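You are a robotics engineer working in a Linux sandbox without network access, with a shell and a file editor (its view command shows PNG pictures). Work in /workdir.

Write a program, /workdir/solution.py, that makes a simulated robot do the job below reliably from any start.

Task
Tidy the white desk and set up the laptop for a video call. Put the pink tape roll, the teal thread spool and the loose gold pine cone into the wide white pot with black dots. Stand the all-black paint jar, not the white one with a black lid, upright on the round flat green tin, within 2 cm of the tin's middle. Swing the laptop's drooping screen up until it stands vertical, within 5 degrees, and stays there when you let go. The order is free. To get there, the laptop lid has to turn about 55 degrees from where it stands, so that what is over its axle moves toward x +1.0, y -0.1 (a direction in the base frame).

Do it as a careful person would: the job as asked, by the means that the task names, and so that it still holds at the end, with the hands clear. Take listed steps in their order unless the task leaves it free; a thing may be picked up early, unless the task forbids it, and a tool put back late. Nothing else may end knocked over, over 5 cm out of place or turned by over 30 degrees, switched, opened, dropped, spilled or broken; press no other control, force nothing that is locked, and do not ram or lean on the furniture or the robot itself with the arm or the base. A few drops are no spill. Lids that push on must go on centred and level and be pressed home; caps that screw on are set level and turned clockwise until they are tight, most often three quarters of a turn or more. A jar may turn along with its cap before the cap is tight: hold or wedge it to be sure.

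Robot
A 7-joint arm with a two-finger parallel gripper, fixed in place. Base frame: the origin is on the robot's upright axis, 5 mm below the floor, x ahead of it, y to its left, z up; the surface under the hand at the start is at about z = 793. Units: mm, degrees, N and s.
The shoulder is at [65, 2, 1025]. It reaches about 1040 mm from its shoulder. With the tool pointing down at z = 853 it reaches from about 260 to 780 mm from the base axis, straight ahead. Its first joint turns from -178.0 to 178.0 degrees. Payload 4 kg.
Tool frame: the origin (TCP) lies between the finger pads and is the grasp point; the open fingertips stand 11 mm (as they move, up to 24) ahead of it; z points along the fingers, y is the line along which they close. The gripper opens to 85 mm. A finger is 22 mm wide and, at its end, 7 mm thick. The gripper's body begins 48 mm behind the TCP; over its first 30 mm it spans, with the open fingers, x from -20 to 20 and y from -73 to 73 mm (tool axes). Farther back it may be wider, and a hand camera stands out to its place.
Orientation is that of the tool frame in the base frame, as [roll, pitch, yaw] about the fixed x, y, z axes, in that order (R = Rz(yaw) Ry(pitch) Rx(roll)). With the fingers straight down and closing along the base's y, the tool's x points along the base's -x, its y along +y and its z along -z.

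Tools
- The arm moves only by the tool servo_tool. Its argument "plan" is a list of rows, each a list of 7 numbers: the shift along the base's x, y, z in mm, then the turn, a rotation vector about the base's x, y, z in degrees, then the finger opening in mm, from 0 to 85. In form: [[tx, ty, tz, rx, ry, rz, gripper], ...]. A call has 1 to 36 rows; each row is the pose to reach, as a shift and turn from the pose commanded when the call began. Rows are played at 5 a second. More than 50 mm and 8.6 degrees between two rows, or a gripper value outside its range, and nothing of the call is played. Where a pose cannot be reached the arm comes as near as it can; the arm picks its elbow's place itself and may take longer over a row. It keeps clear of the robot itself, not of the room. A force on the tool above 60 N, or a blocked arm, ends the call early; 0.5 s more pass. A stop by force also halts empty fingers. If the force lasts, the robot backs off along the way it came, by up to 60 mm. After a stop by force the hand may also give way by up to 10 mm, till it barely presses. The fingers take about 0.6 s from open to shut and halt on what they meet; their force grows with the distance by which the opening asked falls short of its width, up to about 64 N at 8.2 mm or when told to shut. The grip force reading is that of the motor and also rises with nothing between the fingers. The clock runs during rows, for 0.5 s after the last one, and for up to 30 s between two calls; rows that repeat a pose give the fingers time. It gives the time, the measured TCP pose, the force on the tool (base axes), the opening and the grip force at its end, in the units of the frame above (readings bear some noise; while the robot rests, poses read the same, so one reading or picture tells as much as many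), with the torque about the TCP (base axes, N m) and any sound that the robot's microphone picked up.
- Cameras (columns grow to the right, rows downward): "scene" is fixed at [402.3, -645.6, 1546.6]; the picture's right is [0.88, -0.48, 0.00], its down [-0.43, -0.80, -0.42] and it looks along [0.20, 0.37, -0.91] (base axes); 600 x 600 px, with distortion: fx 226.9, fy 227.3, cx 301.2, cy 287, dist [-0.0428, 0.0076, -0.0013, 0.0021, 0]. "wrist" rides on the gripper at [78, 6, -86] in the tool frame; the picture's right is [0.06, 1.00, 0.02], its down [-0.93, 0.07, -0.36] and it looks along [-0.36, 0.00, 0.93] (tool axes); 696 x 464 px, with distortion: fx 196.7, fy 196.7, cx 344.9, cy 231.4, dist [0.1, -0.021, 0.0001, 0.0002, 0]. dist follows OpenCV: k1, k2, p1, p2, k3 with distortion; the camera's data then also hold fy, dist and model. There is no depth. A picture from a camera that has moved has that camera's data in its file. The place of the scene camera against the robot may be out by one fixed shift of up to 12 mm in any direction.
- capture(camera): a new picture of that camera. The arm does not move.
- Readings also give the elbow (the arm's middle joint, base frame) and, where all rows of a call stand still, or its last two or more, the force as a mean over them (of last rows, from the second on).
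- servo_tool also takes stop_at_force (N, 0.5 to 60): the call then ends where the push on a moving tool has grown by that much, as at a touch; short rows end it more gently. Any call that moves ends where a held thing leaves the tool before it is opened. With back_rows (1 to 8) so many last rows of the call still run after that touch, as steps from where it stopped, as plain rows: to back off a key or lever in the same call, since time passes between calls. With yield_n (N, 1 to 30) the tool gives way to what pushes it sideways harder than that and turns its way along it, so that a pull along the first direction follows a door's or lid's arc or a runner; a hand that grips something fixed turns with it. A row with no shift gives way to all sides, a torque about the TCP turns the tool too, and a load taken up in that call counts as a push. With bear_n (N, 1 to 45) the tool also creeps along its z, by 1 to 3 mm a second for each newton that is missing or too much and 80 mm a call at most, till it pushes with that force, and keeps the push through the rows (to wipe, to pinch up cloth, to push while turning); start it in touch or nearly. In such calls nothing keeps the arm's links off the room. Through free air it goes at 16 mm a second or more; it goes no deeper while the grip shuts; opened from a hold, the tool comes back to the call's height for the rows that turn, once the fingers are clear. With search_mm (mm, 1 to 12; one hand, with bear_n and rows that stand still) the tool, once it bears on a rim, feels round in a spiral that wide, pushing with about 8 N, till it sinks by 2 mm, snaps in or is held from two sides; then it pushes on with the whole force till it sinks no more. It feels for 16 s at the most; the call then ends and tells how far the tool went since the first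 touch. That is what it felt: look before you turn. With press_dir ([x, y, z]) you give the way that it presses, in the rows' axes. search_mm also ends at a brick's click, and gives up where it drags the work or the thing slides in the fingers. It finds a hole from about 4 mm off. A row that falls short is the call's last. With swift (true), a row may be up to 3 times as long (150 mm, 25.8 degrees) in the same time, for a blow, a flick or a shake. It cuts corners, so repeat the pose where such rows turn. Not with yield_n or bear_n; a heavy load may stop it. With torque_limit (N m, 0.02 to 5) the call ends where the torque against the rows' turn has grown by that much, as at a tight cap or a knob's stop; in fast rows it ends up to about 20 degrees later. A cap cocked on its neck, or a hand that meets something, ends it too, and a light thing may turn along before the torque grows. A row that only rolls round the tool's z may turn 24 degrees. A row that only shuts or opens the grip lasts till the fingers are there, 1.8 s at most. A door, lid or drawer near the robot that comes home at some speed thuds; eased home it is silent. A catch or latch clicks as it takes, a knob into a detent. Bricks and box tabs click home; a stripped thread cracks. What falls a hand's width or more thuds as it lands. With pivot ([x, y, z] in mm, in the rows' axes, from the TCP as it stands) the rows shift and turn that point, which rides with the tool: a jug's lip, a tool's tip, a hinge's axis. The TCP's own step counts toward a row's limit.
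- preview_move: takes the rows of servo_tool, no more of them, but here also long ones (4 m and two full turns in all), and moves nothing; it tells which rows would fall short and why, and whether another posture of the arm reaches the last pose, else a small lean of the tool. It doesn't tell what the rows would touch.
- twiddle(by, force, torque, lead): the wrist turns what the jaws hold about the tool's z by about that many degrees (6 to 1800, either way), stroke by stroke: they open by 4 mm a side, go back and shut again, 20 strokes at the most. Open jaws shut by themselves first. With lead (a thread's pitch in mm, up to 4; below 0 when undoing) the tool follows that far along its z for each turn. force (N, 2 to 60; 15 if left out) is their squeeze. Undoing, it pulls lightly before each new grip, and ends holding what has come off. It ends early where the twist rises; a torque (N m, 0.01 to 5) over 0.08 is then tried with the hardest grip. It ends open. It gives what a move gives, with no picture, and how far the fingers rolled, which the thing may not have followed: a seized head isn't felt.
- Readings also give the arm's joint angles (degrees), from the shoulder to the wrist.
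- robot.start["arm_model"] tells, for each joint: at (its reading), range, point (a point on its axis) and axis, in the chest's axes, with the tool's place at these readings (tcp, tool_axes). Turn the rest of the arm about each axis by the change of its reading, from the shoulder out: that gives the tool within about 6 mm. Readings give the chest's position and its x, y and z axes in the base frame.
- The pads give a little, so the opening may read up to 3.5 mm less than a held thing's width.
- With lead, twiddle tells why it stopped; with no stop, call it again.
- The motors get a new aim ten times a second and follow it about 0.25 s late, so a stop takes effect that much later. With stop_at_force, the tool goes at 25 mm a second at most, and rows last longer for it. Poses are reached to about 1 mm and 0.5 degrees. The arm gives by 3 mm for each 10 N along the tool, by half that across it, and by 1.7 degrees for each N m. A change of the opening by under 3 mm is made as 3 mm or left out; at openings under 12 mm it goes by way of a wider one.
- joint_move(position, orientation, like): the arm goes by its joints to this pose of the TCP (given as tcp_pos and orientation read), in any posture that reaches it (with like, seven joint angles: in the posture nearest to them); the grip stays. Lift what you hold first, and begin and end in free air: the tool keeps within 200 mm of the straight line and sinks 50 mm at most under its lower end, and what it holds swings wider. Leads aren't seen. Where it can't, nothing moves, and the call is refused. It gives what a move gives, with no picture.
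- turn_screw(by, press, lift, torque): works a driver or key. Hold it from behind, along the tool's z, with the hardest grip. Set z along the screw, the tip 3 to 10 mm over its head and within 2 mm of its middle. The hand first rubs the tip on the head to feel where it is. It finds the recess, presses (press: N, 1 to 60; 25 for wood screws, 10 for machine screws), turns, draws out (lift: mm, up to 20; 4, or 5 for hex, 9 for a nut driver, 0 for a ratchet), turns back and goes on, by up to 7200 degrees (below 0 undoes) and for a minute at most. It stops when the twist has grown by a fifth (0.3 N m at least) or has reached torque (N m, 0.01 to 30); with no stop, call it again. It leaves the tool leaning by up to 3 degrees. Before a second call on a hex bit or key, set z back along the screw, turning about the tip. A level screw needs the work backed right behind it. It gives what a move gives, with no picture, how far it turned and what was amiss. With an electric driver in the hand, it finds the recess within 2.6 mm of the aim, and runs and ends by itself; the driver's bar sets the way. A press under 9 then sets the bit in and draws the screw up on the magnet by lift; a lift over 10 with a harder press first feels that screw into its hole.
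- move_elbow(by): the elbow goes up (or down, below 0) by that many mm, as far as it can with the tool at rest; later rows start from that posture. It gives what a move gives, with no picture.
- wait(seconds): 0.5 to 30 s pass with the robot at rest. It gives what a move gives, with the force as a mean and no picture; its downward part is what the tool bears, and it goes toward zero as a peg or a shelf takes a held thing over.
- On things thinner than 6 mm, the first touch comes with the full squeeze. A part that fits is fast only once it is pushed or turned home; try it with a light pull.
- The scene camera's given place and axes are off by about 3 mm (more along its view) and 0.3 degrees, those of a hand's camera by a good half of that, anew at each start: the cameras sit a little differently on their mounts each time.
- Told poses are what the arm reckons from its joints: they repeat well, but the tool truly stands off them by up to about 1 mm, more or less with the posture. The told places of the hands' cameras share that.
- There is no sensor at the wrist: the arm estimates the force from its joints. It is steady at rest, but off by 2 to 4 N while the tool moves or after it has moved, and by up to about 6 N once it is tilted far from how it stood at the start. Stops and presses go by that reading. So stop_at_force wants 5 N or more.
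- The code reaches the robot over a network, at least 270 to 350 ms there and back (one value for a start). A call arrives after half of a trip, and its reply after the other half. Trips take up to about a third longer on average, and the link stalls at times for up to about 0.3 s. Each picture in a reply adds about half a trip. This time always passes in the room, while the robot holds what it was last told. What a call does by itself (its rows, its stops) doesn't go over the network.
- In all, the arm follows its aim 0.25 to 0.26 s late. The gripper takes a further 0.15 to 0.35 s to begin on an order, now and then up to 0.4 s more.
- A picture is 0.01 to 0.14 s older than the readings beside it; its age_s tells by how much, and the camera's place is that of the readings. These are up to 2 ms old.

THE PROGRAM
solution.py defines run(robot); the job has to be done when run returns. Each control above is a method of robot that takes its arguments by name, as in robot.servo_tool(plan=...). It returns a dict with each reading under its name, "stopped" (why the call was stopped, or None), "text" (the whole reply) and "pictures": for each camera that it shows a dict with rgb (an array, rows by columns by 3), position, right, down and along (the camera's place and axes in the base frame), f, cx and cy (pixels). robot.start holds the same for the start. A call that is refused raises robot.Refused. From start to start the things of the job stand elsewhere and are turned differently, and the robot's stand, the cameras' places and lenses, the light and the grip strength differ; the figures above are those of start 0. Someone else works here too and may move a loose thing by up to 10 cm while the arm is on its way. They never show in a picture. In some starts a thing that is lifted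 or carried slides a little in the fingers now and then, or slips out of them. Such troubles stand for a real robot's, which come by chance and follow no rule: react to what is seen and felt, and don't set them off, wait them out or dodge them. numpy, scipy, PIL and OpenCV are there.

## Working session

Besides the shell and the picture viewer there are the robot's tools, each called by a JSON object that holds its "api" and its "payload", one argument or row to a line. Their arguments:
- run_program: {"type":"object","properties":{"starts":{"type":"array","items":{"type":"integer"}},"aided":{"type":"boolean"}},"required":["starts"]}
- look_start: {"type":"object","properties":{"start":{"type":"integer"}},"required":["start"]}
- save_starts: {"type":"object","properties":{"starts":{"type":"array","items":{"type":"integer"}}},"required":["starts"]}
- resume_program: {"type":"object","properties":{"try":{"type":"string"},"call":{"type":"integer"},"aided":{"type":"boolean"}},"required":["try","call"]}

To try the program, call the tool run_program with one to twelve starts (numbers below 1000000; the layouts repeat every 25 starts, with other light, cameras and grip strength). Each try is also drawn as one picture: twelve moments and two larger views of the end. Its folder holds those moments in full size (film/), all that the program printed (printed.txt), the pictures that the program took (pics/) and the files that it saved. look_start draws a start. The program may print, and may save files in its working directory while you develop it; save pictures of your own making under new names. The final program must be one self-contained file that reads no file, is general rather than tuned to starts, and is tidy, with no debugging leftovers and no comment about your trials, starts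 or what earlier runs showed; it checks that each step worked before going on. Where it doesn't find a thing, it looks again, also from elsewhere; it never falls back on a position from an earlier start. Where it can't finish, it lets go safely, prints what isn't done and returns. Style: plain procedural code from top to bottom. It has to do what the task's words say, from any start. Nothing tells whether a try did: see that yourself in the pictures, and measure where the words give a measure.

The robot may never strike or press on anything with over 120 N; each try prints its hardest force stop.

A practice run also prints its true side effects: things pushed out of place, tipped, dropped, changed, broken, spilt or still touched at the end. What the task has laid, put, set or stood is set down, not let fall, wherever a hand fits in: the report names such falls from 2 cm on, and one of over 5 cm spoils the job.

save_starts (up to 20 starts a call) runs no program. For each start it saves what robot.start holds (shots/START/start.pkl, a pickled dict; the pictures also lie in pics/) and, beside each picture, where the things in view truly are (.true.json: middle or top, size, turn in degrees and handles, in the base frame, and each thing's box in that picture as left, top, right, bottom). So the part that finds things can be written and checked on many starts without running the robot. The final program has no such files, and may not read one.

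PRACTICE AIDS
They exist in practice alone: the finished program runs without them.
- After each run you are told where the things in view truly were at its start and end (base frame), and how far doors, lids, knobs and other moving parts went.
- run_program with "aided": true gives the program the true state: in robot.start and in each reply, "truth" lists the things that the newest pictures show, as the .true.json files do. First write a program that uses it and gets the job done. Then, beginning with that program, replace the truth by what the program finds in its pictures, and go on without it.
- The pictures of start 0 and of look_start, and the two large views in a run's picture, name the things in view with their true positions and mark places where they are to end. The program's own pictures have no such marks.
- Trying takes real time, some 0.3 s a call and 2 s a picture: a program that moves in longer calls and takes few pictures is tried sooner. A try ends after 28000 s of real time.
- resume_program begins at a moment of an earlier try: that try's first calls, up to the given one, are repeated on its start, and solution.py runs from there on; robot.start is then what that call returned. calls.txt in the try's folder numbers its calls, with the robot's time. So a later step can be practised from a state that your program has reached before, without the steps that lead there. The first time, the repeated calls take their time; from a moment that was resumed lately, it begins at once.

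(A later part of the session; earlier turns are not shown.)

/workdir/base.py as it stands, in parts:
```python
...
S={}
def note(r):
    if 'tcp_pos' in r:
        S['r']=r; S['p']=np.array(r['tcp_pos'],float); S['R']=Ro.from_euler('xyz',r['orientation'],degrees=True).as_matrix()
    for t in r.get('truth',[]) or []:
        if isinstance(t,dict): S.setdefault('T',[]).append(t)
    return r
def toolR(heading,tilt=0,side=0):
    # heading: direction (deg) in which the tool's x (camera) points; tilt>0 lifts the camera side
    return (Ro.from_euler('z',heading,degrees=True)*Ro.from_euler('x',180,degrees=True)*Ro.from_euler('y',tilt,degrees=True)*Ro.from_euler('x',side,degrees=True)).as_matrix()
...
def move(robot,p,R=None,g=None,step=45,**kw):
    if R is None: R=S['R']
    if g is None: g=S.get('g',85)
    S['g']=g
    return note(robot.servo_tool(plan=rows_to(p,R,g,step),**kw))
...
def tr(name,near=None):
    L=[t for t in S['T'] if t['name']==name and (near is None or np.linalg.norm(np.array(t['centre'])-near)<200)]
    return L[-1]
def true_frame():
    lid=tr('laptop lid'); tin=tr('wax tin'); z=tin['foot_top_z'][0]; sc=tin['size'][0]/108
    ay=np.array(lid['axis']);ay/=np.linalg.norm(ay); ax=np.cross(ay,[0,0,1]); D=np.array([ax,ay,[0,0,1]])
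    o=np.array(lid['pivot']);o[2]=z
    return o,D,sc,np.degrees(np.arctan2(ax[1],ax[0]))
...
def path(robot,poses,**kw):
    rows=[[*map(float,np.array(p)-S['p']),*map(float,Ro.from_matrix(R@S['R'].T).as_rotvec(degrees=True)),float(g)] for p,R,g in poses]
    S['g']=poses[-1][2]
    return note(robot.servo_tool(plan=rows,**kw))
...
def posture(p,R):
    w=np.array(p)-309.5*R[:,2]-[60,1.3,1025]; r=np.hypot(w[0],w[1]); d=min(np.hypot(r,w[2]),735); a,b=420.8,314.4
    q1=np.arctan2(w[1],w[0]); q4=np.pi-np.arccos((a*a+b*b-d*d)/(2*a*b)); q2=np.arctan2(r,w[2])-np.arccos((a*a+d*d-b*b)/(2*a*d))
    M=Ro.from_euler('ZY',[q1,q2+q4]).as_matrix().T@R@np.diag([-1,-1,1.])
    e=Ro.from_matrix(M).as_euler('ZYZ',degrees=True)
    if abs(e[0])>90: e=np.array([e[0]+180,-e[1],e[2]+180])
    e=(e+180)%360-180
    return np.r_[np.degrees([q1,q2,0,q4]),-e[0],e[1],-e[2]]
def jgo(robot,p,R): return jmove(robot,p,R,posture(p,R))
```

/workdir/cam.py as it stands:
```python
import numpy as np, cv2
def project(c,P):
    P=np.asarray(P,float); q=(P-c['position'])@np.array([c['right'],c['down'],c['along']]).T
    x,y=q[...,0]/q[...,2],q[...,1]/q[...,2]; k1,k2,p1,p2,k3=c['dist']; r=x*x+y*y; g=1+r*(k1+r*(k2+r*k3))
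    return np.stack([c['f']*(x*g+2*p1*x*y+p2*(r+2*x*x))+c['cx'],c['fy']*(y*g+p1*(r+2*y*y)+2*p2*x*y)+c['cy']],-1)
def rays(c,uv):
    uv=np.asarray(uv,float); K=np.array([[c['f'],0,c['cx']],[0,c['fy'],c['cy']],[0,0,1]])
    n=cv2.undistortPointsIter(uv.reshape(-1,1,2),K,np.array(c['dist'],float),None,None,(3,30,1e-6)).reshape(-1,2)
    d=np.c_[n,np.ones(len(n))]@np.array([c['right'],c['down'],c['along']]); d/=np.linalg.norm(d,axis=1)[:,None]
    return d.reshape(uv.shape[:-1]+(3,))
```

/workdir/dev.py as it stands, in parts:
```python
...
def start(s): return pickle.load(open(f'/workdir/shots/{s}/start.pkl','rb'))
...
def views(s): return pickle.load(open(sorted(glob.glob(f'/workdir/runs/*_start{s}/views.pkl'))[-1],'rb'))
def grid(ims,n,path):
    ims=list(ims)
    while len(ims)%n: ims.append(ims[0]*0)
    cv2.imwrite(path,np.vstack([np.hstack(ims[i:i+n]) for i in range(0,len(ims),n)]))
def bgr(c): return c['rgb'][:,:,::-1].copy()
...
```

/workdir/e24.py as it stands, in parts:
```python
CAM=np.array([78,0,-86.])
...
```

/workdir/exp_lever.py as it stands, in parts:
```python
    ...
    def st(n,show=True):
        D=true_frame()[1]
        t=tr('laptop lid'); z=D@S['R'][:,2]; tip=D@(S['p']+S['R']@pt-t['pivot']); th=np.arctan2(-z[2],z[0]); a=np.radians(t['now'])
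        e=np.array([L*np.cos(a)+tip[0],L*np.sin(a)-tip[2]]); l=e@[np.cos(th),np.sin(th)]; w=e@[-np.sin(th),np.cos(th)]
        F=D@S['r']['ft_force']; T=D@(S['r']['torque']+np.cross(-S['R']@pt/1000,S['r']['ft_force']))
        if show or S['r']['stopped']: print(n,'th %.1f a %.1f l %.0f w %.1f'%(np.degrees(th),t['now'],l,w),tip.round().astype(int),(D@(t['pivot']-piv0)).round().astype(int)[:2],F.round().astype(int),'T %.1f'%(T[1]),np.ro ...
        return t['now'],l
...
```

```bash
cd /workdir && cat > e25.py <<'E'
def ok(p,R):
    d=np.linalg.norm(p-309.5*R[:,2]-[60,1.3,1025]); q=posture(p,R)
    return 285<d<705 and abs(q[5])<112 and abs(q[6])<165
def run(robot):
    note(robot.start); o,D,sc,yaw=true_frame(); V={'start':robot.start['pictures']['wrist'],'scene':robot.start['pictures']['scene']}
    c=V['start']; CAM=S['R'].T@(c['position']-S['p']); a=S['R'].T@c['along']; mid=(np.degrees(np.arctan2(a[0],a[2])+np.arctan(0.92*c['cy']/c['fy']))-33)/2
    def cap(n):
        V[n]=note(robot.capture(camera='wrist'))['pictures']['wrist']; V[n]['lid']=tr('laptop lid')
    def look(n,eye,target,head):
        d=np.subtract(target,eye); u=np.array([np.cos(np.radians(head)),np.sin(np.radians(head)),0]); R=toolR(head,np.degrees(np.arctan2(d@u,-d[2]))-mid); p=eye-R@CAM
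        try: jgo(robot,p,R)
        except robot.Refused: print(n,'refused',end='; '); move(robot,p,R)
        cap(n)
        if not ok(p,R) or S['r']['stopped']: print(n,np.round(S['r']['joint angles']).astype(int),S['r']['stopped'] or '',end='; ')
    W=lambda x,y,z: o+np.array([x*sc,y*sc,z])@D
    look('first',np.array([380,0,1400.]),[640,0,850],0)
    look('lapR',W(-400,-130,600),W(-150,0,170),yaw)
    look('right',W(-400,-330,460),W(-260,-480,60),yaw-35)
    pot=np.array(tr('polka dot pot')['centre']); az=np.degrees(np.arctan2(pot[1],pot[0]-60))
    look('pot',pot+[0,0,66+230]-80*np.array([np.cos(np.radians(az)),np.sin(np.radians(az)),0]),pot+[0,0,66],az)
    look('t1',W(-390,200,430),W(-320,200,30),yaw)
    look('t2',W(-390,470,430),W(-320,470,30),yaw)
    look('lapL',W(-400,300,600),W(-150,0,170),yaw)
    T=[]
    for t in S['T']:
        if not any(t['name']==u['name'] and np.linalg.norm(np.subtract(t['centre'],u['centre']))<5 for u in T): T.append(t)
    V['truth']=T
    R=toolR(yaw+15,60); tip=R@[11,0,24]; rc=284*sc-14; piv0=np.array(tr('laptop lid')['pivot'])
    for b in (43,65,90):
        piv=np.array(tr('laptop lid')['pivot']); a0=tr('laptop lid')['now']
        def at(a,rad,off=0):
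            a=np.radians(a); return piv+np.array([-rad*np.cos(a)-(3.5+off)*np.sin(a),0,rad*np.sin(a)-(3.5+off)*np.cos(a)])@D-tip
        move(robot,S['p'],None,0)
        try: jgo(robot,at(a0,rc+60,10),R)
        except robot.Refused: print('refused',end='; '); move(robot,at(a0,rc+60,10),R)
        path(robot,[(at(a0,rc+k,f),R,0) for k,f in((40,18),(20,18),(0,15),(0,8))]); q=np.round(S['r']['joint angles']).astype(int)[1:6]
        path(robot,[(at(x,rc),R,0) for x in np.linspace(a0-1.5,b,9)[1:]],stop_at_force=9); stopped=S['r']['stopped']
        a1=tr('laptop lid')['now']; n=np.array([-np.sin(np.radians(a1)),0,-np.cos(np.radians(a1))])@D
        move(robot,S['p']+n*20,R,step=5); move(robot,at(a1,rc+60,20),R,step=20); move(robot,S['p']+[0,0,40],R,85)
        print(b,q if b==43 else '','STOP' if stopped else '',tr('laptop lid')['now'],(D@(tr('laptop lid')['pivot']-piv0)).round()[:2],end='; ')
        look('lid%dR'%b,W(-400,-130,600),W(-130,0,200),yaw)
        look('lid%dL'%b,W(-400,300,600),W(-130,0,200),yaw)
        if stopped or np.linalg.norm(tr('laptop lid')['pivot']-piv0)>12: break
    pickle.dump(V,open('views.pkl','wb'))
    jgo(robot,[250,350,1300],toolR(110,50))
E
cat base.py e25.py > solution.py
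```

```text
(no output)
```

{"api": "run_program", "payload": {
  "starts": [228,204,220,208,211,215],
  "aided": true
}}

```text
start 228: the program ran to its end; ended at 131 s after 53 calls; force stops 0; side effects: none; picture: runs/025_start228/film.png
truly, at the start (base frame, mm): paper tape roll middle [242.0, 314.0, 793.0], turned -56.0 degrees; polka dot pot middle [819.0, -88.0, 850.0], turned -59.0 degrees; thread spool middle [163.0, 337.0, 814.0], turned 161.0 degrees; pine cone middle [274.0, 414.0, 818.0], turned 12.0 degrees; chalk paint pot middle [106.0, 415.0, 824.0], turned -69.0 degrees; wax tin middle [157.0, 516.0, 809.0], turned -25.0 degrees; laptop lid middle [592.0, 320.0, 963.0], turned to 35.0 degrees (shut 0.0, open 125.0); laptop power key middle [618.0, 96.0, 880.0], slid to -0.0 (shut 0.0, open 3.0); note slip middle [438.0, 143.0, 786.0], its own corners [[362.0, 152.0, 785.0], [462.0, 70.0, 785.0], [514.0, 134.0, 786.0], [414.0, 216.0, 786.0]], 100% lying open; note slip middle [544.0, 44.0, 786.0], its own corners [[467.0, 47.0, 785.0], [573.0, -27.0, 786.0], [621.0, 41.0, 785.0], [515.0, 115.0, 785.0]], 100% lying open; paper tape roll middle [506.0, -178.0, 845.0], turned -43.0 degrees; note slip middle [332.0, 242.0, 786.0], its own corners [[257.0, 256.0, 785.0], [351.0, 167.0, 785.0], [408.0, 228.0, 786.0], [313.0, 316.0, 785.0]], 100% lying open; laptop middle [573.0, 302.0, 869.0], turned -47.0 degrees; laptop riser middle [570.0, 300.0, 823.0], turned -47.0 degrees; clear tub middle [436.0, -264.0, 868.0], turned -52.0 degrees
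truly, at the end (base frame, mm): paper tape roll middle [242.0, 314.0, 793.0], turned -56.0 degrees; polka dot pot middle [819.0, -88.0, 850.0], turned -59.0 degrees; thread spool middle [163.0, 337.0, 814.0], turned 161.0 degrees; pine cone middle [274.0, 414.0, 818.0], turned 12.0 degrees; chalk paint pot middle [106.0, 415.0, 824.0], turned -69.0 degrees; wax tin middle [157.0, 516.0, 809.0], turned -25.0 degrees; laptop lid middle [676.0, 398.0, 1023.0], turned to 89.9 degrees (shut 0.0, open 125.0); chalk paint pot middle [552.0, 628.0, 1310.0], turned -83.0 degrees; acrylic paint bottle middle [606.0, 566.0, 1326.0], turned -75.0 degrees; bead jar middle [484.0, 707.0, 1315.0], turned -43.0 degrees; acrylic paint bottle middle [635.0, 533.0, 1326.0], turned -74.0 degrees; acrylic paint bottle middle [671.0, 505.0, 1326.0], turned -35.0 degrees
truly, parts that move: laptop lid turns from 0 (shut) to 125 (open) degrees: 35 at the start, 35 to 89.9 on the way, 89.9 at the end; laptop power key slides from 0 (shut) to 3 (open) mm: -0 at the start, -0 to -0 on the way, -0 at the end
t2 refused; lapL refused; 43 [ 14  -3 128 -93  47]  42.6 [0. 0.]; lid43L refused; 65   64.6 [0. 0.]; lid65L refused; 90   89.9 [0. 0.]; lid90L refused;

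start 204: the program ran to its end; ended at 68 s after 26 calls; force stops 0; side effects: none; picture: runs/025_start204/film.png
truly, at the start (base frame, mm): paper tape roll middle [435.0, 172.0, 810.0], turned 179.0 degrees; polka dot pot middle [535.0, -656.0, 869.0], turned -95.0 degrees; thread spool middle [509.0, 210.0, 832.0], turned -107.0 degrees; pine cone middle [508.0, 125.0, 836.0], turned -110.0 degrees; chalk paint pot middle [443.0, 311.0, 842.0], turned 139.0 degrees; wax tin middle [616.0, 279.0, 827.0], turned -83.0 degrees; laptop lid middle [705.0, -185.0, 982.0], turned to 35.0 degrees (shut 0.0, open 125.0); note slip middle [469.0, -42.0, 803.0], its own corners [[428.0, 25.0, 803.0], [425.0, -107.0, 803.0], [510.0, -108.0, 803.0], [512.0, 24.0, 803.0]], 100% lying open
truly, at the end (base frame, mm): paper tape roll middle [435.0, 172.0, 810.0], turned 179.0 degrees; polka dot pot middle [535.0, -656.0, 869.0], turned -95.0 degrees; thread spool middle [509.0, 210.0, 832.0], turned -107.0 degrees; pine cone middle [508.0, 125.0, 836.0], turned -110.0 degrees; chalk paint pot middle [443.0, 311.0, 842.0], turned 139.0 degrees; wax tin middle [616.0, 279.0, 827.0], turned -83.0 degrees; laptop lid middle [708.0, -185.0, 983.0], turned to 35.6 degrees (shut 0.0, open 125.0)
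truly, parts that move: laptop lid turns from 0 (shut) to 125 (open) degrees: 35 at the start, 35 to 35.6 on the way, 35.6 at the end; laptop power key slides from 0 (shut) to 3 (open) mm: -0 at the start, -0 to -0 on the way, -0 at the end
43 [ 16  -3 120 -91  43] STOP 35.6 [3. 0.];

start 220: the program ran to its end; ended at 74 s after 26 calls; force stops 0; side effects: none; picture: runs/025_start220/film.png
truly, at the start (base frame, mm): paper tape roll middle [377.0, 113.0, 706.0], turned 69.0 degrees; polka dot pot middle [526.0, -541.0, 758.0], turned 82.0 degrees; thread spool middle [338.0, 150.0, 725.0], turned 43.0 degrees; pine cone middle [450.0, 103.0, 729.0], turned -141.0 degrees; chalk paint pot middle [394.0, 232.0, 734.0], turned 99.0 degrees; wax tin middle [504.0, 270.0, 720.0], turned -96.0 degrees; laptop lid middle [627.0, -135.0, 858.0], turned to 35.0 degrees (shut 0.0, open 125.0); pine cone topiary middle [657.0, 311.0, 820.0], turned -98.0 degrees; bead jar middle [789.0, 189.0, 1176.0], turned -85.0 degrees; chalk paint pot middle [611.0, 193.0, 734.0], turned -85.0 degrees; chalk paint pot middle [788.0, 95.0, 1173.0], turned -125.0 degrees; arm lamp middle [715.0, 178.0, 945.0], turned -85.0 degrees; bead jar middle [744.0, 127.0, 761.0], turned -76.0 degrees; left under-shelf basket middle [737.0, 166.0, 1382.0], slid to 0.0 (shut 0.0, open 150.0)
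truly, at the end (base frame, mm): paper tape roll middle [377.0, 113.0, 706.0], turned 69.0 degrees; polka dot pot middle [526.0, -541.0, 758.0], turned 82.0 degrees; thread spool middle [338.0, 150.0, 725.0], turned 43.0 degrees; pine cone middle [450.0, 103.0, 729.0], turned -141.0 degrees; chalk paint pot middle [394.0, 232.0, 734.0], turned 99.0 degrees; wax tin middle [504.0, 270.0, 720.0], turned -96.0 degrees; laptop lid middle [629.0, -136.0, 859.0], turned to 35.3 degrees (shut 0.0, open 125.0)
truly, parts that move: laptop lid turns from 0 (shut) to 125 (open) degrees: 35 at the start, 35 to 35.3 on the way, 35.3 at the end; left under-shelf basket slides from 0 (shut) to 150 (open) mm: 0 at the start, 0 to 0 on the way, 0 at the end; laptop power key slides from 0 (shut) to 3 (open) mm: -0 at the start, -0 to -0 on the way, -0 at the end
43 [ 33  -3 137  71 -55] STOP 35.3 [ 1. -0.];

start 208: the program ran to its end; ended at 68 s after 26 calls; force stops 0; side effects: none; picture: runs/025_start208/film.png
truly, at the start (base frame, mm): paper tape roll middle [497.0, 123.0, 795.0], turned 0.0 degrees; polka dot pot middle [583.0, -581.0, 854.0], turned -76.0 degrees; thread spool middle [431.0, 213.0, 817.0], turned 113.0 degrees; pine cone middle [570.0, 209.0, 821.0], turned 75.0 degrees; chalk paint pot middle [440.0, 368.0, 827.0], turned -116.0 degrees; wax tin middle [593.0, 353.0, 812.0], turned -85.0 degrees; laptop lid middle [717.0, -111.0, 968.0], turned to 35.0 degrees (shut 0.0, open 125.0); laptop power key middle [579.0, -295.0, 883.0], slid to -0.0 (shut 0.0, open 3.0); note slip middle [479.0, -134.0, 788.0], its own corners [[429.0, -74.0, 788.0], [446.0, -205.0, 788.0], [529.0, -194.0, 788.0], [512.0, -63.0, 788.0]],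 100% lying open
truly, at the end (base frame, mm): paper tape roll middle [497.0, 123.0, 795.0], turned 0.0 degrees; polka dot pot middle [583.0, -581.0, 854.0], turned -76.0 degrees; thread spool middle [431.0, 213.0, 817.0], turned 113.0 degrees; pine cone middle [570.0, 209.0, 821.0], turned 75.0 degrees; chalk paint pot middle [440.0, 368.0, 827.0], turned -116.0 degrees; wax tin middle [593.0, 353.0, 812.0], turned -85.0 degrees; laptop lid middle [721.0, -111.0, 968.0], turned to 35.0 degrees (shut 0.0, open 125.0)
truly, parts that move: laptop lid turns from 0 (shut) to 125 (open) degrees: 35 at the start, 35 to 35 on the way, 35 at the end; laptop power key slides from 0 (shut) to 3 (open) mm: -0 at the start, -0 to -0 on the way, -0 at the end
43 [ 16   1 124 -99  42] STOP 35.0 [3. 0.];

start 211: the program ran to its end; ended at 76 s after 26 calls; force stops 0; side effects: none; picture: runs/025_start211/film.png
truly, at the start (base frame, mm): paper tape roll middle [416.0, 34.0, 734.0], turned 73.0 degrees; polka dot pot middle [486.0, -622.0, 787.0], turned -63.0 degrees; thread spool middle [487.0, 50.0, 754.0], turned 106.0 degrees; pine cone middle [529.0, 97.0, 758.0], turned 43.0 degrees; chalk paint pot middle [455.0, 149.0, 763.0], turned 83.0 degrees; wax tin middle [576.0, 228.0, 749.0], turned -106.0 degrees; laptop lid middle [659.0, -203.0, 894.0], turned to 35.0 degrees (shut 0.0, open 125.0); laptop middle [635.0, -202.0, 806.0], turned -94.0 degrees; laptop power key middle [523.0, -363.0, 816.0], slid to -0.0 (shut 0.0, open 3.0); laptop riser middle [634.0, -202.0, 762.0], turned -94.0 degrees; note slip middle [443.0, -211.0, 727.0], its own corners [[400.0, -153.0, 727.0], [408.0, -273.0, 727.0], [485.0, -268.0, 727.0],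 [477.0, -148.0, 727.0]], 100% lying open; note slip middle [443.0, -75.0, 727.0], its own corners [[405.0, -15.0, 727.0], [405.0, -136.0, 727.0], [482.0, -136.0, 727.0], [482.0, -15.0, 727.0]], 100% lying open; note slip middle [442.0, -346.0, 727.0], its own corners [[396.0, -291.0, 727.0], [412.0, -411.0, 727.0], [489.0, -400.0, 727.0], [472.0, -281.0, 727.0]], 100% lying open; acrylic paint bottle middle [835.0, -186.0, 1230.0], turned -107.0 degrees; acrylic paint bottle middle [835.0, -98.0, 1230.0], turned -121.0 degrees; acrylic paint bottle middle [839.0, -140.0, 1230.0], turned -83.0 degrees
truly, at the end (base frame, mm): paper tape roll middle [416.0, 34.0, 734.0], turned 73.0 degrees; polka dot pot middle [486.0, -622.0, 787.0], turned -63.0 degrees; thread spool middle [487.0, 50.0, 754.0], turned 106.0 degrees; pine cone middle [529.0, 97.0, 758.0], turned 43.0 degrees; chalk paint pot middle [455.0, 149.0, 763.0], turned 83.0 degrees; wax tin middle [576.0, 228.0, 749.0], turned -106.0 degrees; laptop lid middle [667.0, -204.0, 904.0], turned to 40.5 degrees (shut 0.0, open 125.0)
truly, parts that move: laptop lid turns from 0 (shut) to 125 (open) degrees: 35 at the start, 35 to 40.5 on the way, 40.5 at the end; laptop power key slides from 0 (shut) to 3 (open) mm: -0 at the start, -0 to -0 on the way, -0 at the end; left under-shelf basket slides from 0 (shut) to 154 (open) mm: 0 at the start, 0 to 0 on the way, 0 at the end
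43 [ 28  -2 128  77 -50] STOP 40.5 [0. 0.];

start 215: the program ran to its end; ended at 66 s after 26 calls; force stops 0; side effects: none; picture: runs/025_start215/film.png
truly, at the start (base frame, mm): paper tape roll middle [476.0, 294.0, 741.0], turned 9.0 degrees; polka dot pot middle [651.0, -481.0, 794.0], turned -96.0 degrees; thread spool middle [431.0, 199.0, 761.0], turned 59.0 degrees; pine cone middle [515.0, 204.0, 765.0], turned -28.0 degrees; chalk paint pot middle [459.0, 368.0, 770.0], turned -89.0 degrees; wax tin middle [582.0, 355.0, 756.0], turned -86.0 degrees; laptop lid middle [713.0, -50.0, 902.0], turned to 35.0 degrees (shut 0.0, open 125.0)
truly, at the end (base frame, mm): paper tape roll middle [476.0, 294.0, 741.0], turned 9.0 degrees; polka dot pot middle [651.0, -481.0, 794.0], turned -96.0 degrees; thread spool middle [431.0, 199.0, 761.0], turned 59.0 degrees; pine cone middle [515.0, 204.0, 765.0], turned -28.0 degrees; chalk paint pot middle [459.0, 368.0, 770.0], turned -89.0 degrees; wax tin middle [582.0, 355.0, 756.0], turned -86.0 degrees; laptop lid middle [717.0, -50.0, 903.0], turned to 35.6 degrees (shut 0.0, open 125.0)
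truly, parts that move: laptop lid turns from 0 (shut) to 125 (open) degrees: 35 at the start, 35 to 35.6 on the way, 35.6 at the end; laptop power key slides from 0 (shut) to 3 (open) mm: -0 at the start, -0 to -0 on the way, -0 at the end
43 [ 26  -1 131  59 -46] STOP 35.6 [ 3. -0.];
```

```bash
cd /workdir && cat > t4.py <<'E'
from dev import *
ims=[]
for s,ks in ((228,('first','lapR','lapL','lid65R','lid65L','lid90R','lid90L','pot')),(215,('first','lapR','lapL','t1','t2','right','pot','lid43L'))):
    b=views(s); print(b['first']['f'])
    ims+=[cv2.resize(bgr(b[k])[:320],None,fx=.62,fy=.62,interpolation=cv2.INTER_AREA) for k in ks]
grid(ims,4,'v/a.png')
for s in (228,215,204,220):
  for t in views(s)['truth']:
    if t['name'] in('laptop','laptop riser','wax tin'): print(t['name'],t['size'],t['foot_top_z'],end='; ')
  print([t['pivot'][2] for t in views(s)['truth'] if t['name']=='laptop lid'])
E
python3 t4.py
```

```text
266.6
181.6
wax tin [107.0, 107.0, 48.0] [785.0, 833.0]; laptop [414.0, 288.0, 19.0] [860.0, 879.0]; laptop riser [358.0, 257.0, 75.0] [785.0, 860.0]; [883.0]
wax tin [100.0, 100.0, 45.0] [733.0, 778.0]; laptop [389.0, 270.0, 18.0] [805.0, 823.0]; laptop riser [346.0, 229.0, 72.0] [733.0, 805.0]; [826.0]
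wax tin [109.0, 109.0, 49.0] [802.0, 851.0]; laptop [424.0, 295.0, 19.0] [876.0, 895.0]; [900.0]
wax tin [96.0, 96.0, 43.0] [699.0, 742.0]; laptop [374.0, 260.0, 17.0] [765.0, 782.0]; laptop riser [312.0, 231.0, 66.0] [699.0, 765.0]; [786.0]
```

View /workdir/v/a.png

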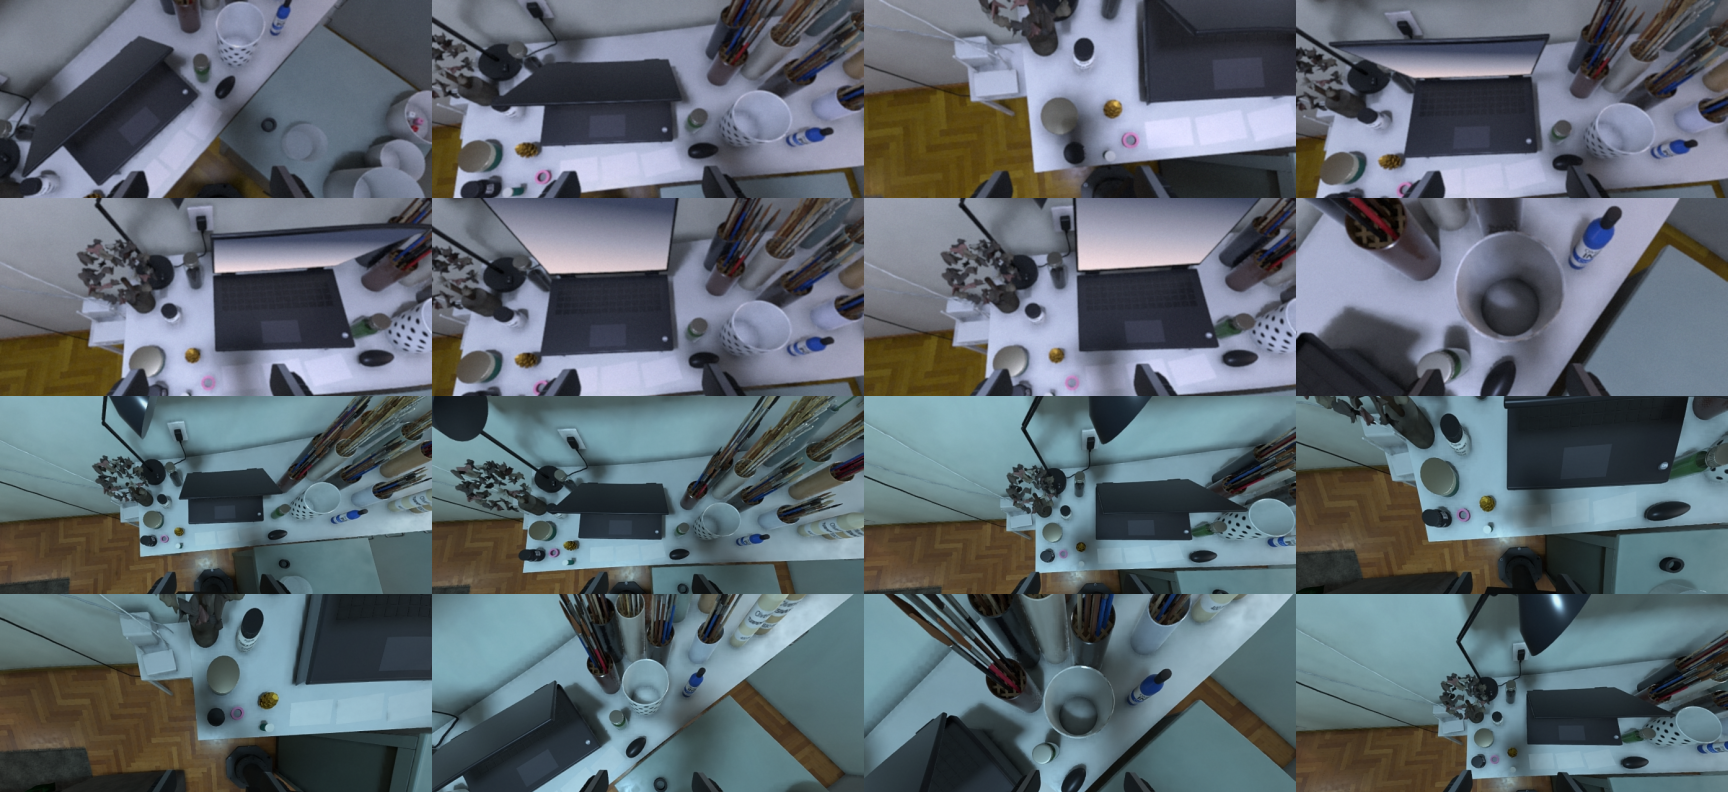

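```bash
mkdir -p /workdir/src && cd /workdir && cat > src/10_head.py <<'E'
"""Tidy the desk and stand the laptop's screen upright.

Lengths are in mm, angles in degrees, forces in N. The sizes of things are
nominal; they are multiplied by a scale that is measured on the laptop.
"Desk axes" and "laptop axes" have x pointing away from the robot, y to the
left and z up.
"""
import cv2
import numpy as np
from scipy.spatial.transform import Rotation

UP = np.array([0.0, 0.0, 1.0])

E
cat > src/20_geom.py <<'E'

# ---------------------------------------------------------------- geometry

def sin(angle):
    return np.sin(np.radians(angle))


def cos(angle):
    return np.cos(np.radians(angle))


def asin(value):
    return np.degrees(np.arcsin(np.clip(value, -1, 1)))


def acos(value):
    return 90 - asin(value)


def atan2(y, x):
    return np.degrees(np.arctan2(y, x))


def norm(vectors):
    return np.linalg.norm(vectors, axis=-1)


def unit(vectors):
    return vectors / (norm(vectors)[..., None] + 1e-9)


def wrap(angle):
    return (angle + 180) % 360 - 180


def level(angle):
    """The level unit vector(s) that point this way."""
    return np.stack([cos(angle), sin(angle), 0 * cos(angle)], axis=-1)


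def turn(axis, angle):
    return Rotation.from_rotvec(np.multiply(axis, angle), degrees=True).as_matrix()


def axes(yaw):
    """Rows: the x, y and z axes of a frame that is turned by yaw."""
    return turn(UP, yaw).T


def lattice(*ranges):
    """All combinations of the values, one to a row."""
    return np.stack(np.meshgrid(*ranges, indexing="ij"), axis=-1).reshape(-1, len(ranges)).astype(float)

E
cat > src/30_pictures.py <<'E'

# ---------------------------------------------------------------- pictures

def prepare(picture, tcp=None, tool=None):
    """A picture with its grey values and with a mask of what the fingers don't hide."""
    view = dict(picture)
    view["eye"] = np.array(picture["position"], float)
    view["axes"] = np.array([picture["right"], picture["down"], picture["along"]], float)
    view["colour"] = cv2.GaussianBlur(np.float32(picture["rgb"]), (0, 0), 0.7)
    view["grey"] = view["colour"].mean(axis=2)
    height, width = view["grey"].shape
    matrix = np.array([[view["f"], 0, view["cx"]], [0, view["fy"], view["cy"]], [0, 0, 1]])
    pixels = lattice(range(height), range(width))[:, None, ::-1].copy()
    flat = cv2.undistortPoints(pixels, matrix, np.array(view["dist"], float)).reshape(height, width, 2)
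    view["rays"] = np.dstack([flat, np.ones((height, width))]) @ view["axes"]
    view["widest"] = norm(flat).max()
    free = np.zeros((height, width), bool)
    free[2:-2, 2:-2] = True
    if tool is not None:
        eye, rays = (view["eye"] - tcp) @ tool, view["rays"] @ tool
        free &= (14 - eye[2]) * rays[..., 0] > (15 - eye[0]) * rays[..., 2]
    view["free"] = np.float32(free)
    return view


def project(view, points):
    """Pixels of points in the base frame; far outside the picture for those behind the lens."""
    local = (points - view["eye"]) @ view["axes"].T
    depth = np.maximum(local[..., 2], 1e-3)
    x, y = local[..., 0] / depth, local[..., 1] / depth
    k1, k2, p1, p2, k3 = view["dist"]
    r2 = x * x + y * y
    gain = 1 + r2 * (k1 + r2 * (k2 + r2 * k3))
    u = view["f"] * (x * gain + 2 * p1 * x * y + p2 * (r2 + 2 * x * x)) + view["cx"]
    v = view["fy"] * (y * gain + 2 * p2 * x * y + p1 * (r2 + 2 * y * y)) + view["cy"]
    return np.where((r2 < view["widest"] ** 2)[..., None], np.stack([u, v], axis=-1), -999.0)


def sample(image, pixels):
    """The image's values at these pixels, zero outside it."""
    flat = np.float32(pixels).reshape(-1, 2)
    sheet = np.pad(flat, ((0, -len(flat) % 1000), (0, 0))).reshape(-1, 1000, 2)
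    values = cv2.remap(image, sheet, None, cv2.INTER_LINEAR)
    return values.reshape(-1, *image.shape[2:])[:len(flat)].reshape(pixels.shape[:-1] + image.shape[2:])


def find_edges(view, image, points, tangents, outward, reach):
    """Looks across an outline for the place where the image rises outward (or changes, if in colour).

    Gives the pixels found, the outline's normals and a weight for each point."""
    pixels = project(view, points)
    along = unit(project(view, points + tangents) - pixels)
    normals = along[:, ::-1] * [1, -1]
    normals *= np.sign(np.sum(normals * (project(view, points + outward) - pixels), axis=1))[:, None]
    steps = np.arange(-reach - 1.5, reach + 1.6, 0.5)
    lines = pixels[:, None] + steps[:, None] * normals[:, None]
    profile = sample(image, lines)
    slope = profile[:, 4:] - profile[:, :-4]
    slope = norm(slope) if slope.ndim == 3 else slope
    before, here, after, steps = slope[:, :-2], slope[:, 1:-1], slope[:, 2:], steps[3:-3]
    merit = np.where((here >= before) & (here > after), np.sqrt(np.maximum(here, 0)), 0)
    best = np.arange(len(points)), np.argmax(merit / (1 + (steps / reach) ** 2), axis=1)
    bend = np.minimum(before[best] + after[best] - 2 * here[best], -1e-6)
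    offsets = steps[best[1]] + np.clip(0.25 * (before[best] - after[best]) / bend, -0.5, 0.5)
    weights = np.clip(merit[best] ** 2 / 0.08 - 0.15, 0, 1) * (sample(view["free"], lines).min(axis=1) > 0.5)
    return pixels + offsets[:, None] * normals, normals, weights


def fit_outline(views, layer, outline, guess, slack, reaches):
    """Fits the numbers of a model to the edges in a layer of the views.

    outline(numbers, eye) gives points, tangents, outward directions and which of them show.
    slack is how far each number is thought to be from the guess. Gives the numbers and the
    share of the visible outline that lies on an edge."""
    guess, slack = np.array(guess, float), np.array(slack, float)
    shift = np.zeros(len(guess))
    for reach in reaches:
        found, weights, visible = [], [], 0
        for view in views:
            points, tangents, outward, shows = outline(guess + shift * slack, view["eye"])
            pixels, normals, weight = find_edges(view, view[layer], points, tangents, outward, reach)
            found.append((view, pixels, normals))
            weights = np.append(weights, weight * shows)
            visible += np.sum(shows * sample(view["free"], project(view, points)))
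        misses = np.array([
            np.concatenate([np.sum((project(view, outline(guess + trial * slack, view["eye"])[0]) - pixels)
                                   * normals, axis=1) for view, pixels, normals in found])
            for trial in np.vstack([shift, shift + 1e-3 * np.eye(len(guess))])])
        slopes, step = (misses[1:] - misses[0]).T / 1e-3, np.zeros(len(guess))
        for _ in range(6):
            left = misses[0] + slopes @ step
            trust = 0.3 * weights / (1 + (left / max(0.35 * reach, 0.9)) ** 2) ** 2
            step = -np.linalg.solve(slopes.T * trust @ slopes + np.eye(len(guess)),
                                    slopes.T * trust @ misses[0] + shift)
        shift += step
    return guess + shift * slack, np.sum((weights > 0.2) & (np.abs(left) < 1.3)) / max(visible, 10)

E
cat > src/40_laptop.py <<'E'

# ---------------------------------------------------------------- finding the laptop

def laptop_from(numbers):
    """The laptop: the middle of its hinge, its yaw, its scale and the angle of its lid."""
    return {"numbers": np.array(numbers), "hinge": np.array(numbers[:3]), "yaw": numbers[3],
            "axes": axes(numbers[3]), "scale": numbers[4], "angle": numbers[5]}


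def plate_outline(eye, angle, scale, ends, faces):
    """The outline, in laptop axes, of a plate that stands out from the hinge at this angle."""
    frame = np.array([[-cos(angle), 0, sin(angle)], [0, 1, 0], [sin(angle), 0, cos(angle)]])
    middle = np.array([np.mean(ends), 0, np.mean(faces)]) * scale
    half = np.array([np.ptp(ends) / 2, LAPTOP_HALF_WIDTH, np.ptp(faces) / 2]) * scale
    outward = np.repeat([[1.0, 0, 0], [0, 1, 0], [0, -1, 0], [-1, 0, 0]], 24, axis=0)
    tangents = np.cross(UP, outward)
    points = middle + (outward + np.tile(np.linspace(-0.92, 0.92, 24), 4)[:, None] * tangents) * half
    to_eye = frame @ eye - points
    points[:, 2] -= half[2] * np.tanh(np.sum(to_eye * outward, axis=1) / 10) * np.tanh(to_eye[:, 2] / 10)
    return points @ frame, tangents @ frame, outward @ frame, frame


def laptop_outline(numbers, eye):
    """The outline of base and lid, without the parts where one lies in front of the other."""
    laptop = laptop_from(numbers)
    scale, eye = laptop["scale"], laptop["axes"] @ (eye - laptop["hinge"])
    base = plate_outline(eye, 0, scale, BASE_ENDS, BASE_FACES)
    lid = plate_outline(eye, laptop["angle"], scale, LID_ENDS, LID_FACES)
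    shows = []
    for points, frame in ((base[0], lid[3]), (lid[0], base[3])):
        start, rays = frame @ eye, (points - eye) @ frame.T
        travel = -start[2] / (rays[:, 2] + 1e-9)
        hit = (start + rays * travel[:, None]) / scale
        shows.append((travel < 0) | (hit[:, 0] < -10) | (hit[:, 0] > LID_ENDS[1] + 12)
                     | (np.abs(hit[:, 1]) > LAPTOP_HALF_WIDTH + 6))
    shows[0][72:] = False
    shows[1][72:] = (lid[3] @ eye)[2] > 100
    points, tangents, outward = (np.vstack([base[k], lid[k]]) @ laptop["axes"] for k in range(3))
    return points + laptop["hinge"], tangents, outward, np.concatenate(shows)


def spot_laptop(views):
    """Rough guesses of the laptop: wherever two dark plates of its size stand out from their surroundings."""
    inside = lattice([30, 140, 255], [-175, -60, 60, 175])
    beside = lattice([30, 140, 255], [-245, 245])
    ahead = lattice([325], [-175, -60, 60, 175])
    base, lid = np.array([[-1, 0, 0], [0, 1, 0]]), np.array([[-cos(DROOP), 0, sin(DROOP)], [0, 1, 0]])
    dark = np.vstack([inside @ base, inside @ lid])
    light = np.vstack([beside @ base, beside @ lid, ahead @ base, (ahead + [40, 0]) @ base, (ahead - [365, 0]) @ base])
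    probes, guesses, scores = np.vstack([dark, light]), [], []
    for yaw, scale in lattice(range(-72, 73, 6), np.arange(0.86, 1.1, 0.055)):
        hinges = lattice(range(400, 1001, 22), range(-700, 701, 22), [(DESK_HEIGHT + HINGE_HEIGHT) * scale])
        score = 0
        for view in views:
            pixels = project(view, hinges[:, None] + scale * probes @ axes(yaw))
            votes = np.clip((sample(view["shade"], pixels) - 0.47) / 0.12, -1, 1) * sample(view["free"], pixels)
            score = score + votes[:, len(dark):].mean(axis=1) - votes[:, :len(dark)].mean(axis=1)
        guesses.append([*hinges[np.argmax(score)], yaw, scale, DROOP])
        scores.append(score.max())
    return [guesses[k] for k in np.argsort(scores)[::-1][:8]]


def fit_laptop(views, guesses, slack):
    """The best fit from these guesses, and the share of its outline that was seen."""
    fits = [fit_outline(views, "shade", laptop_outline, guess, slack, (12, 8, 5, 3, 2)) for guess in guesses]
    numbers, seen = max(fits, key=lambda fit: fit[1])
    return laptop_from(numbers), seen

E
cat >> src/10_head.py <<'E'
# The laptop, measured from its hinge along and across each plate
LAPTOP_HALF_WIDTH = 210
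BASE_ENDS, BASE_FACES = (-4, 288), (-21, -4)
LID_ENDS, LID_FACES = (0, 284), (-3.5, 3.5)
DROOP = 35
HINGE_HEIGHT = 98
DESK_HEIGHT = 788

E
python3 - <<'E'
import re
p='/workdir/src/30_pictures.py'; s=open(p).read()
s=s.replace('''    view["free"] = np.float32(free)
''','''    view["free"] = np.float32(free)
    view["shade"] = view["grey"] / np.float32(np.percentile(view["grey"][free], 93))
''')
open(p,'w').write(s)
E
cat > lib.py <<'E'
import glob
for _f in sorted(glob.glob('/workdir/src/*.py')): exec(compile(open(_f).read(),_f,'exec'))
import dev,pickle,time
from dev import grid,bgr
np.set_printoptions(suppress=True,precision=1,linewidth=200)
def load(s):
    V=dev.views(s); c=V['start']; st=dev.start(s%25); R0=Rotation.from_euler('xyz',st['orientation'],degrees=True).as_matrix()
    A0=np.array([c['right'],c['down'],c['along']])@R0; e0=R0.T@(c['position']-np.array(st['tcp_pos']))
    out={'truth':V['truth']}
    for k,c in V.items():
        if k=='truth': continue
        if k=='scene': out[k]=prepare(c); continue
        R=np.array([c['right'],c['down'],c['along']]).T@A0; out[k]=prepare(c,c['position']-R@e0,R)
    return out
def true_lap(V,k='first'):
    lid=V[k].get('lid') or [t for t in V['truth'] if t['name']=='laptop lid'][0]; lap=[t for t in V['truth'] if t['name']=='laptop'][0]
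    return np.array([*lid['pivot'],atan2(-lid['axis'][0],lid['axis'][1]),lap['size'][0]/420,lid['now']])
def draw(view,pts,col=(0,0,255),im=None,z=2):
    if im is None: im=cv2.resize(np.uint8(np.clip(bgr(view)*(200/np.percentile(view['grey'],95)),0,255)),None,fx=z,fy=z,interpolation=cv2.INTER_CUBIC)
    for u,v in project(view,pts): cv2.circle(im,(int(round(((u+.5)*z-.5)*4)),int(round(((v+.5)*z-.5)*4))),4,col,-1,cv2.LINE_AA,2)
    return im
E
cat > t5.py <<'E'
from lib import *
for s in (228,204,220,208,211,215,201,203,205,210):
    V=load(s); T=true_lap(V); t0=time.time()
    g=spot_laptop([V['first'],V['scene']]); t1=time.time()
    a,sa=fit_laptop([V['first'],V['start']],g,[30,30,30,8,.05,5])
    b,sb=fit_laptop([V[k] for k in('first','lapR','lapL')],[a['numbers']],[30,30,30,8,.05,10])
    f=np.array([1,1,1,1,100,1])
    print(s,(g[0]-T)*f,(a['numbers']-T)*f,'%.2f'%sa,(b['numbers']-T)*f,'%.2f'%sb,'%.1f %.1f'%(t1-t0,time.time()-t1))
E
python3 t5.py
```

```text
228 [ 10.   24.  -23.6  -1.   -1.6   0. ] [ 3.4  5.1 -2.8  0.2  0.2  0.1] 0.74 [ 1.9  0.9  0.8  0.  -0.7  0.1] 0.88 1.3 0.3
204 [ -4.  -21.    8.2  -1.4   1.5   0. ] [-2.7 -1.6 -1.1 -0.4 -0.7  0.6] 0.88 [-4.5 -1.3  1.5 -0.4 -0.9  0.3] 0.92 1.3 0.3
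220 [ 21.    6.  -24.   -0.6  -3.    0. ] [-0.4  1.7  1.   0.4 -0.7  0.2] 0.96 [ 3.5 -0.4 -5.5  0.2  0.2  0.2] 0.96 1.3 0.3
208 [-17.   28.   22.2   0.6   1.8   0. ] [-4.6  4.9  9.7  0.1 -2.3 -0.1] 0.96 [ 4.3  2.  -0.3  0.1 -0.2 -0.1] 0.89 1.3 0.3
211 [ 8.  -5.  -8.3 -2.  -0.4  0. ] [ 11.1  -2.2 -18.7  -0.2   1.6   0.3] 0.83 [ 1.8  2.  -3.6 -0.5 -0.4  0.2] 0.93 1.3 0.3
215 [ 19.  -16.  -15.3  -2.3  -1.1   0. ] [ 2.4  2.6 -0.4 -0.  -0.3  0.1] 0.81 [ 1.7  2.8  0.7  0.1 -0.5  0.1] 0.95 1.3 0.3Traceback (most recent call last):
  File "/workdir/t5.py", line 3, in <module>
    V=load(s); T=true_lap(V); t0=time.time()
  File "/workdir/lib.py", line 13, in load
    R=np.array([c['right'],c['down'],c['along']]).T@A0; out[k]=prepare(c,c['position']-R@e0,R)
                                                               ~~~~~~~^^^^^^^^^^^^^^^^^^^^^^^^
  File "/workdir/src/30_pictures.py", line 23, in prepare
    view["shade"] = view["grey"] / np.float32(np.percentile(view["grey"][free], 93))
                                              ~~~~~~~~~~~~~^^^^^^^^^^^^^^^^^^^^^^^^
    return _quantile_unchecked(
        a, q, axis, out, overwrite_input, method, keepdims, weights)
    return _ureduce(a,
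                    func=_quantile_ureduce_func,
    ...<5 lines>...
                    overwrite_input=overwrite_input,
                    method=method)
    r = func(a, **kwargs)
    result = _quantile(arr,
                       quantiles=q,
    ...<2 lines>...
                       out=out,
                       weights=wgt)
    slices_having_nans = np.isnan(arr[-1, ...])
                                  ~~~^^^^^^^^^
IndexError: index -1 is out of bounds for axis 0 with size 0
```

```bash
cd /workdir && sed -i "s/e0=R0.T@(c\['position'\]-np.array(st\['tcp_pos'\]))/e0=np.array([79,0,-83.])/" lib.py && cat > t5.py <<'E'
from lib import *
f=np.array([1,1,1,1,100,1]); ims=[]
for s in (228,204,220,208,211,215,201,203,205,210):
    V=load(s); T=true_lap(V); t0=time.time()
    g=spot_laptop([V['first'],V['scene']]); t1=time.time()
    a,sa=fit_laptop([V['first'],V['start']],g,[30,30,30,8,.05,5])
    b,sb=fit_laptop([V[k] for k in('first','lapR','lapL','t1','t2','right')],[a['numbers']],[30,30,30,8,.05,10])
    c,sc=fit_laptop([V[k] for k in('first','lapR','lapL','t1','t2','right','start')],[a['numbers']],[30,30,30,8,.05,10])
    print(s,(a['numbers']-T)*f,'%.2f'%sa,(b['numbers']-T)*f,'%.2f'%sb,(c['numbers']-T)*f,'%.2f'%sc)
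    for k in(43,65,90):
        if 'lid%dR'%k in V:
            vs=[V['lid%dR'%k],V['lid%dL'%k]]
            d,sd=fit_laptop(vs,[[*b['numbers'][:5],a] for a in range(30,101,5)],[25,15,1,4,.003,8]); print('   ',k,(d['numbers']-true_lap(V,'lid%dR'%k))*f,'%.2f'%sd)
            if s==228 and k>50:
                for v in vs: o=laptop_outline(d['numbers'],v['eye']); ims.append(draw(v,o[0][o[3]])[:560,200:1200+100])
grid(ims,2,'v/a.png')
E
python3 t5.py
```

```text
228 [-18.6 -25.8  36.8   0.1  -7.3  -0.1] 0.88 [ 2.2  1.4  0.5  0.  -0.7  0.1] 0.81 [ 1.3  1.4  1.9  0.1 -0.7 -0.1] 0.79
    43 [ 1.5  3.6  0.5  0.4 -0.5 -0.2] 0.78
    65 [-1.7  0.4  0.5  0.3 -0.4  0.7] 0.68
    90 [-0.3  0.8  0.2  0.1 -0.3  0.5] 0.84
204 [-6.7  0.5  3.6 -0.3 -1.5  0.4] 0.94 [-4.7 -0.9  2.3 -0.4 -1.1  0.3] 0.92 [-4.7 -0.9  2.3 -0.4 -1.1  0.3] 0.92
    43 [-4.9 -1.4  2.4 -0.3 -1.1  0.3] 0.93
220 [-0.4  1.7  1.   0.4 -0.7  0.2] 0.94 [ 2.5 -0.1 -3.7  0.2 -0.   0.1] 0.88 [ 2.4 -0.1 -3.7  0.2 -0.   0.1] 0.86
    43 [ 3.1 -0.4 -3.9  0.2  0.   0.1] 0.93
208 [-4.6  4.8  9.8  0.1 -2.3 -0.1] 0.96 [ 3.2  2.6  0.7  0.1 -0.4 -0.1] 0.87 [ 3.2  2.6  0.7  0.1 -0.4 -0.1] 0.83
    43 [ 3.9  2.1  0.7 -0.  -0.4 -0.1] 0.89
211 [ 10.8  -1.7 -18.1  -0.2   1.6   0.2] 0.90 [ 0.1  2.6 -1.8 -0.2 -0.8  0. ] 0.78 [-0.7  2.5 -1.7 -0.3 -0.7  0.3] 0.82
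    43 [ 1.1  2.2 -1.7 -0.3 -0.7  0.2] 0.85
215 [ 13.8   1.6 -15.1  -0.    2.    0.1] 0.92 [ 0.8  2.5  1.8 -0.  -0.6  0.1] 0.91 [ 0.8  2.5  1.8  0.  -0.6  0.1] 0.87
    43 [ 1.2  2.6  1.6  0.2 -0.6  0. ] 0.93
201 [-7.2  7.6  7.2 -0.1 -2.2 -0.1] 0.80 [-1.   2.4 -1.8 -0.4 -1.   0.2] 0.85 [-1.2  2.2 -1.5 -0.4 -1.1  0.1] 0.76
203 [  5.2   9.1 -15.4  -0.3   1.2   0.3] 0.71 [-2.1  0.2 -5.4 -0.  -1.   0.3] 0.73 [-2.   0.2 -5.4 -0.  -1.   0.3] 0.71
205 [-3.4  9.3  5.7 -0.2 -0.8 -0.4] 0.56 [ 0.1  3.  -2.2  0.1 -0.5  0.3] 0.70 [ 0.1  3.  -2.1  0.1 -0.5  0.3] 0.69
210 [  9.1  -4.5 -12.2  -0.    2.    0.2] 0.90 [-0.6  1.1  2.4  0.  -0.5 -0.1] 0.77 [ 0.1  0.7  0.8  0.  -0.4  0. ] 0.78
```

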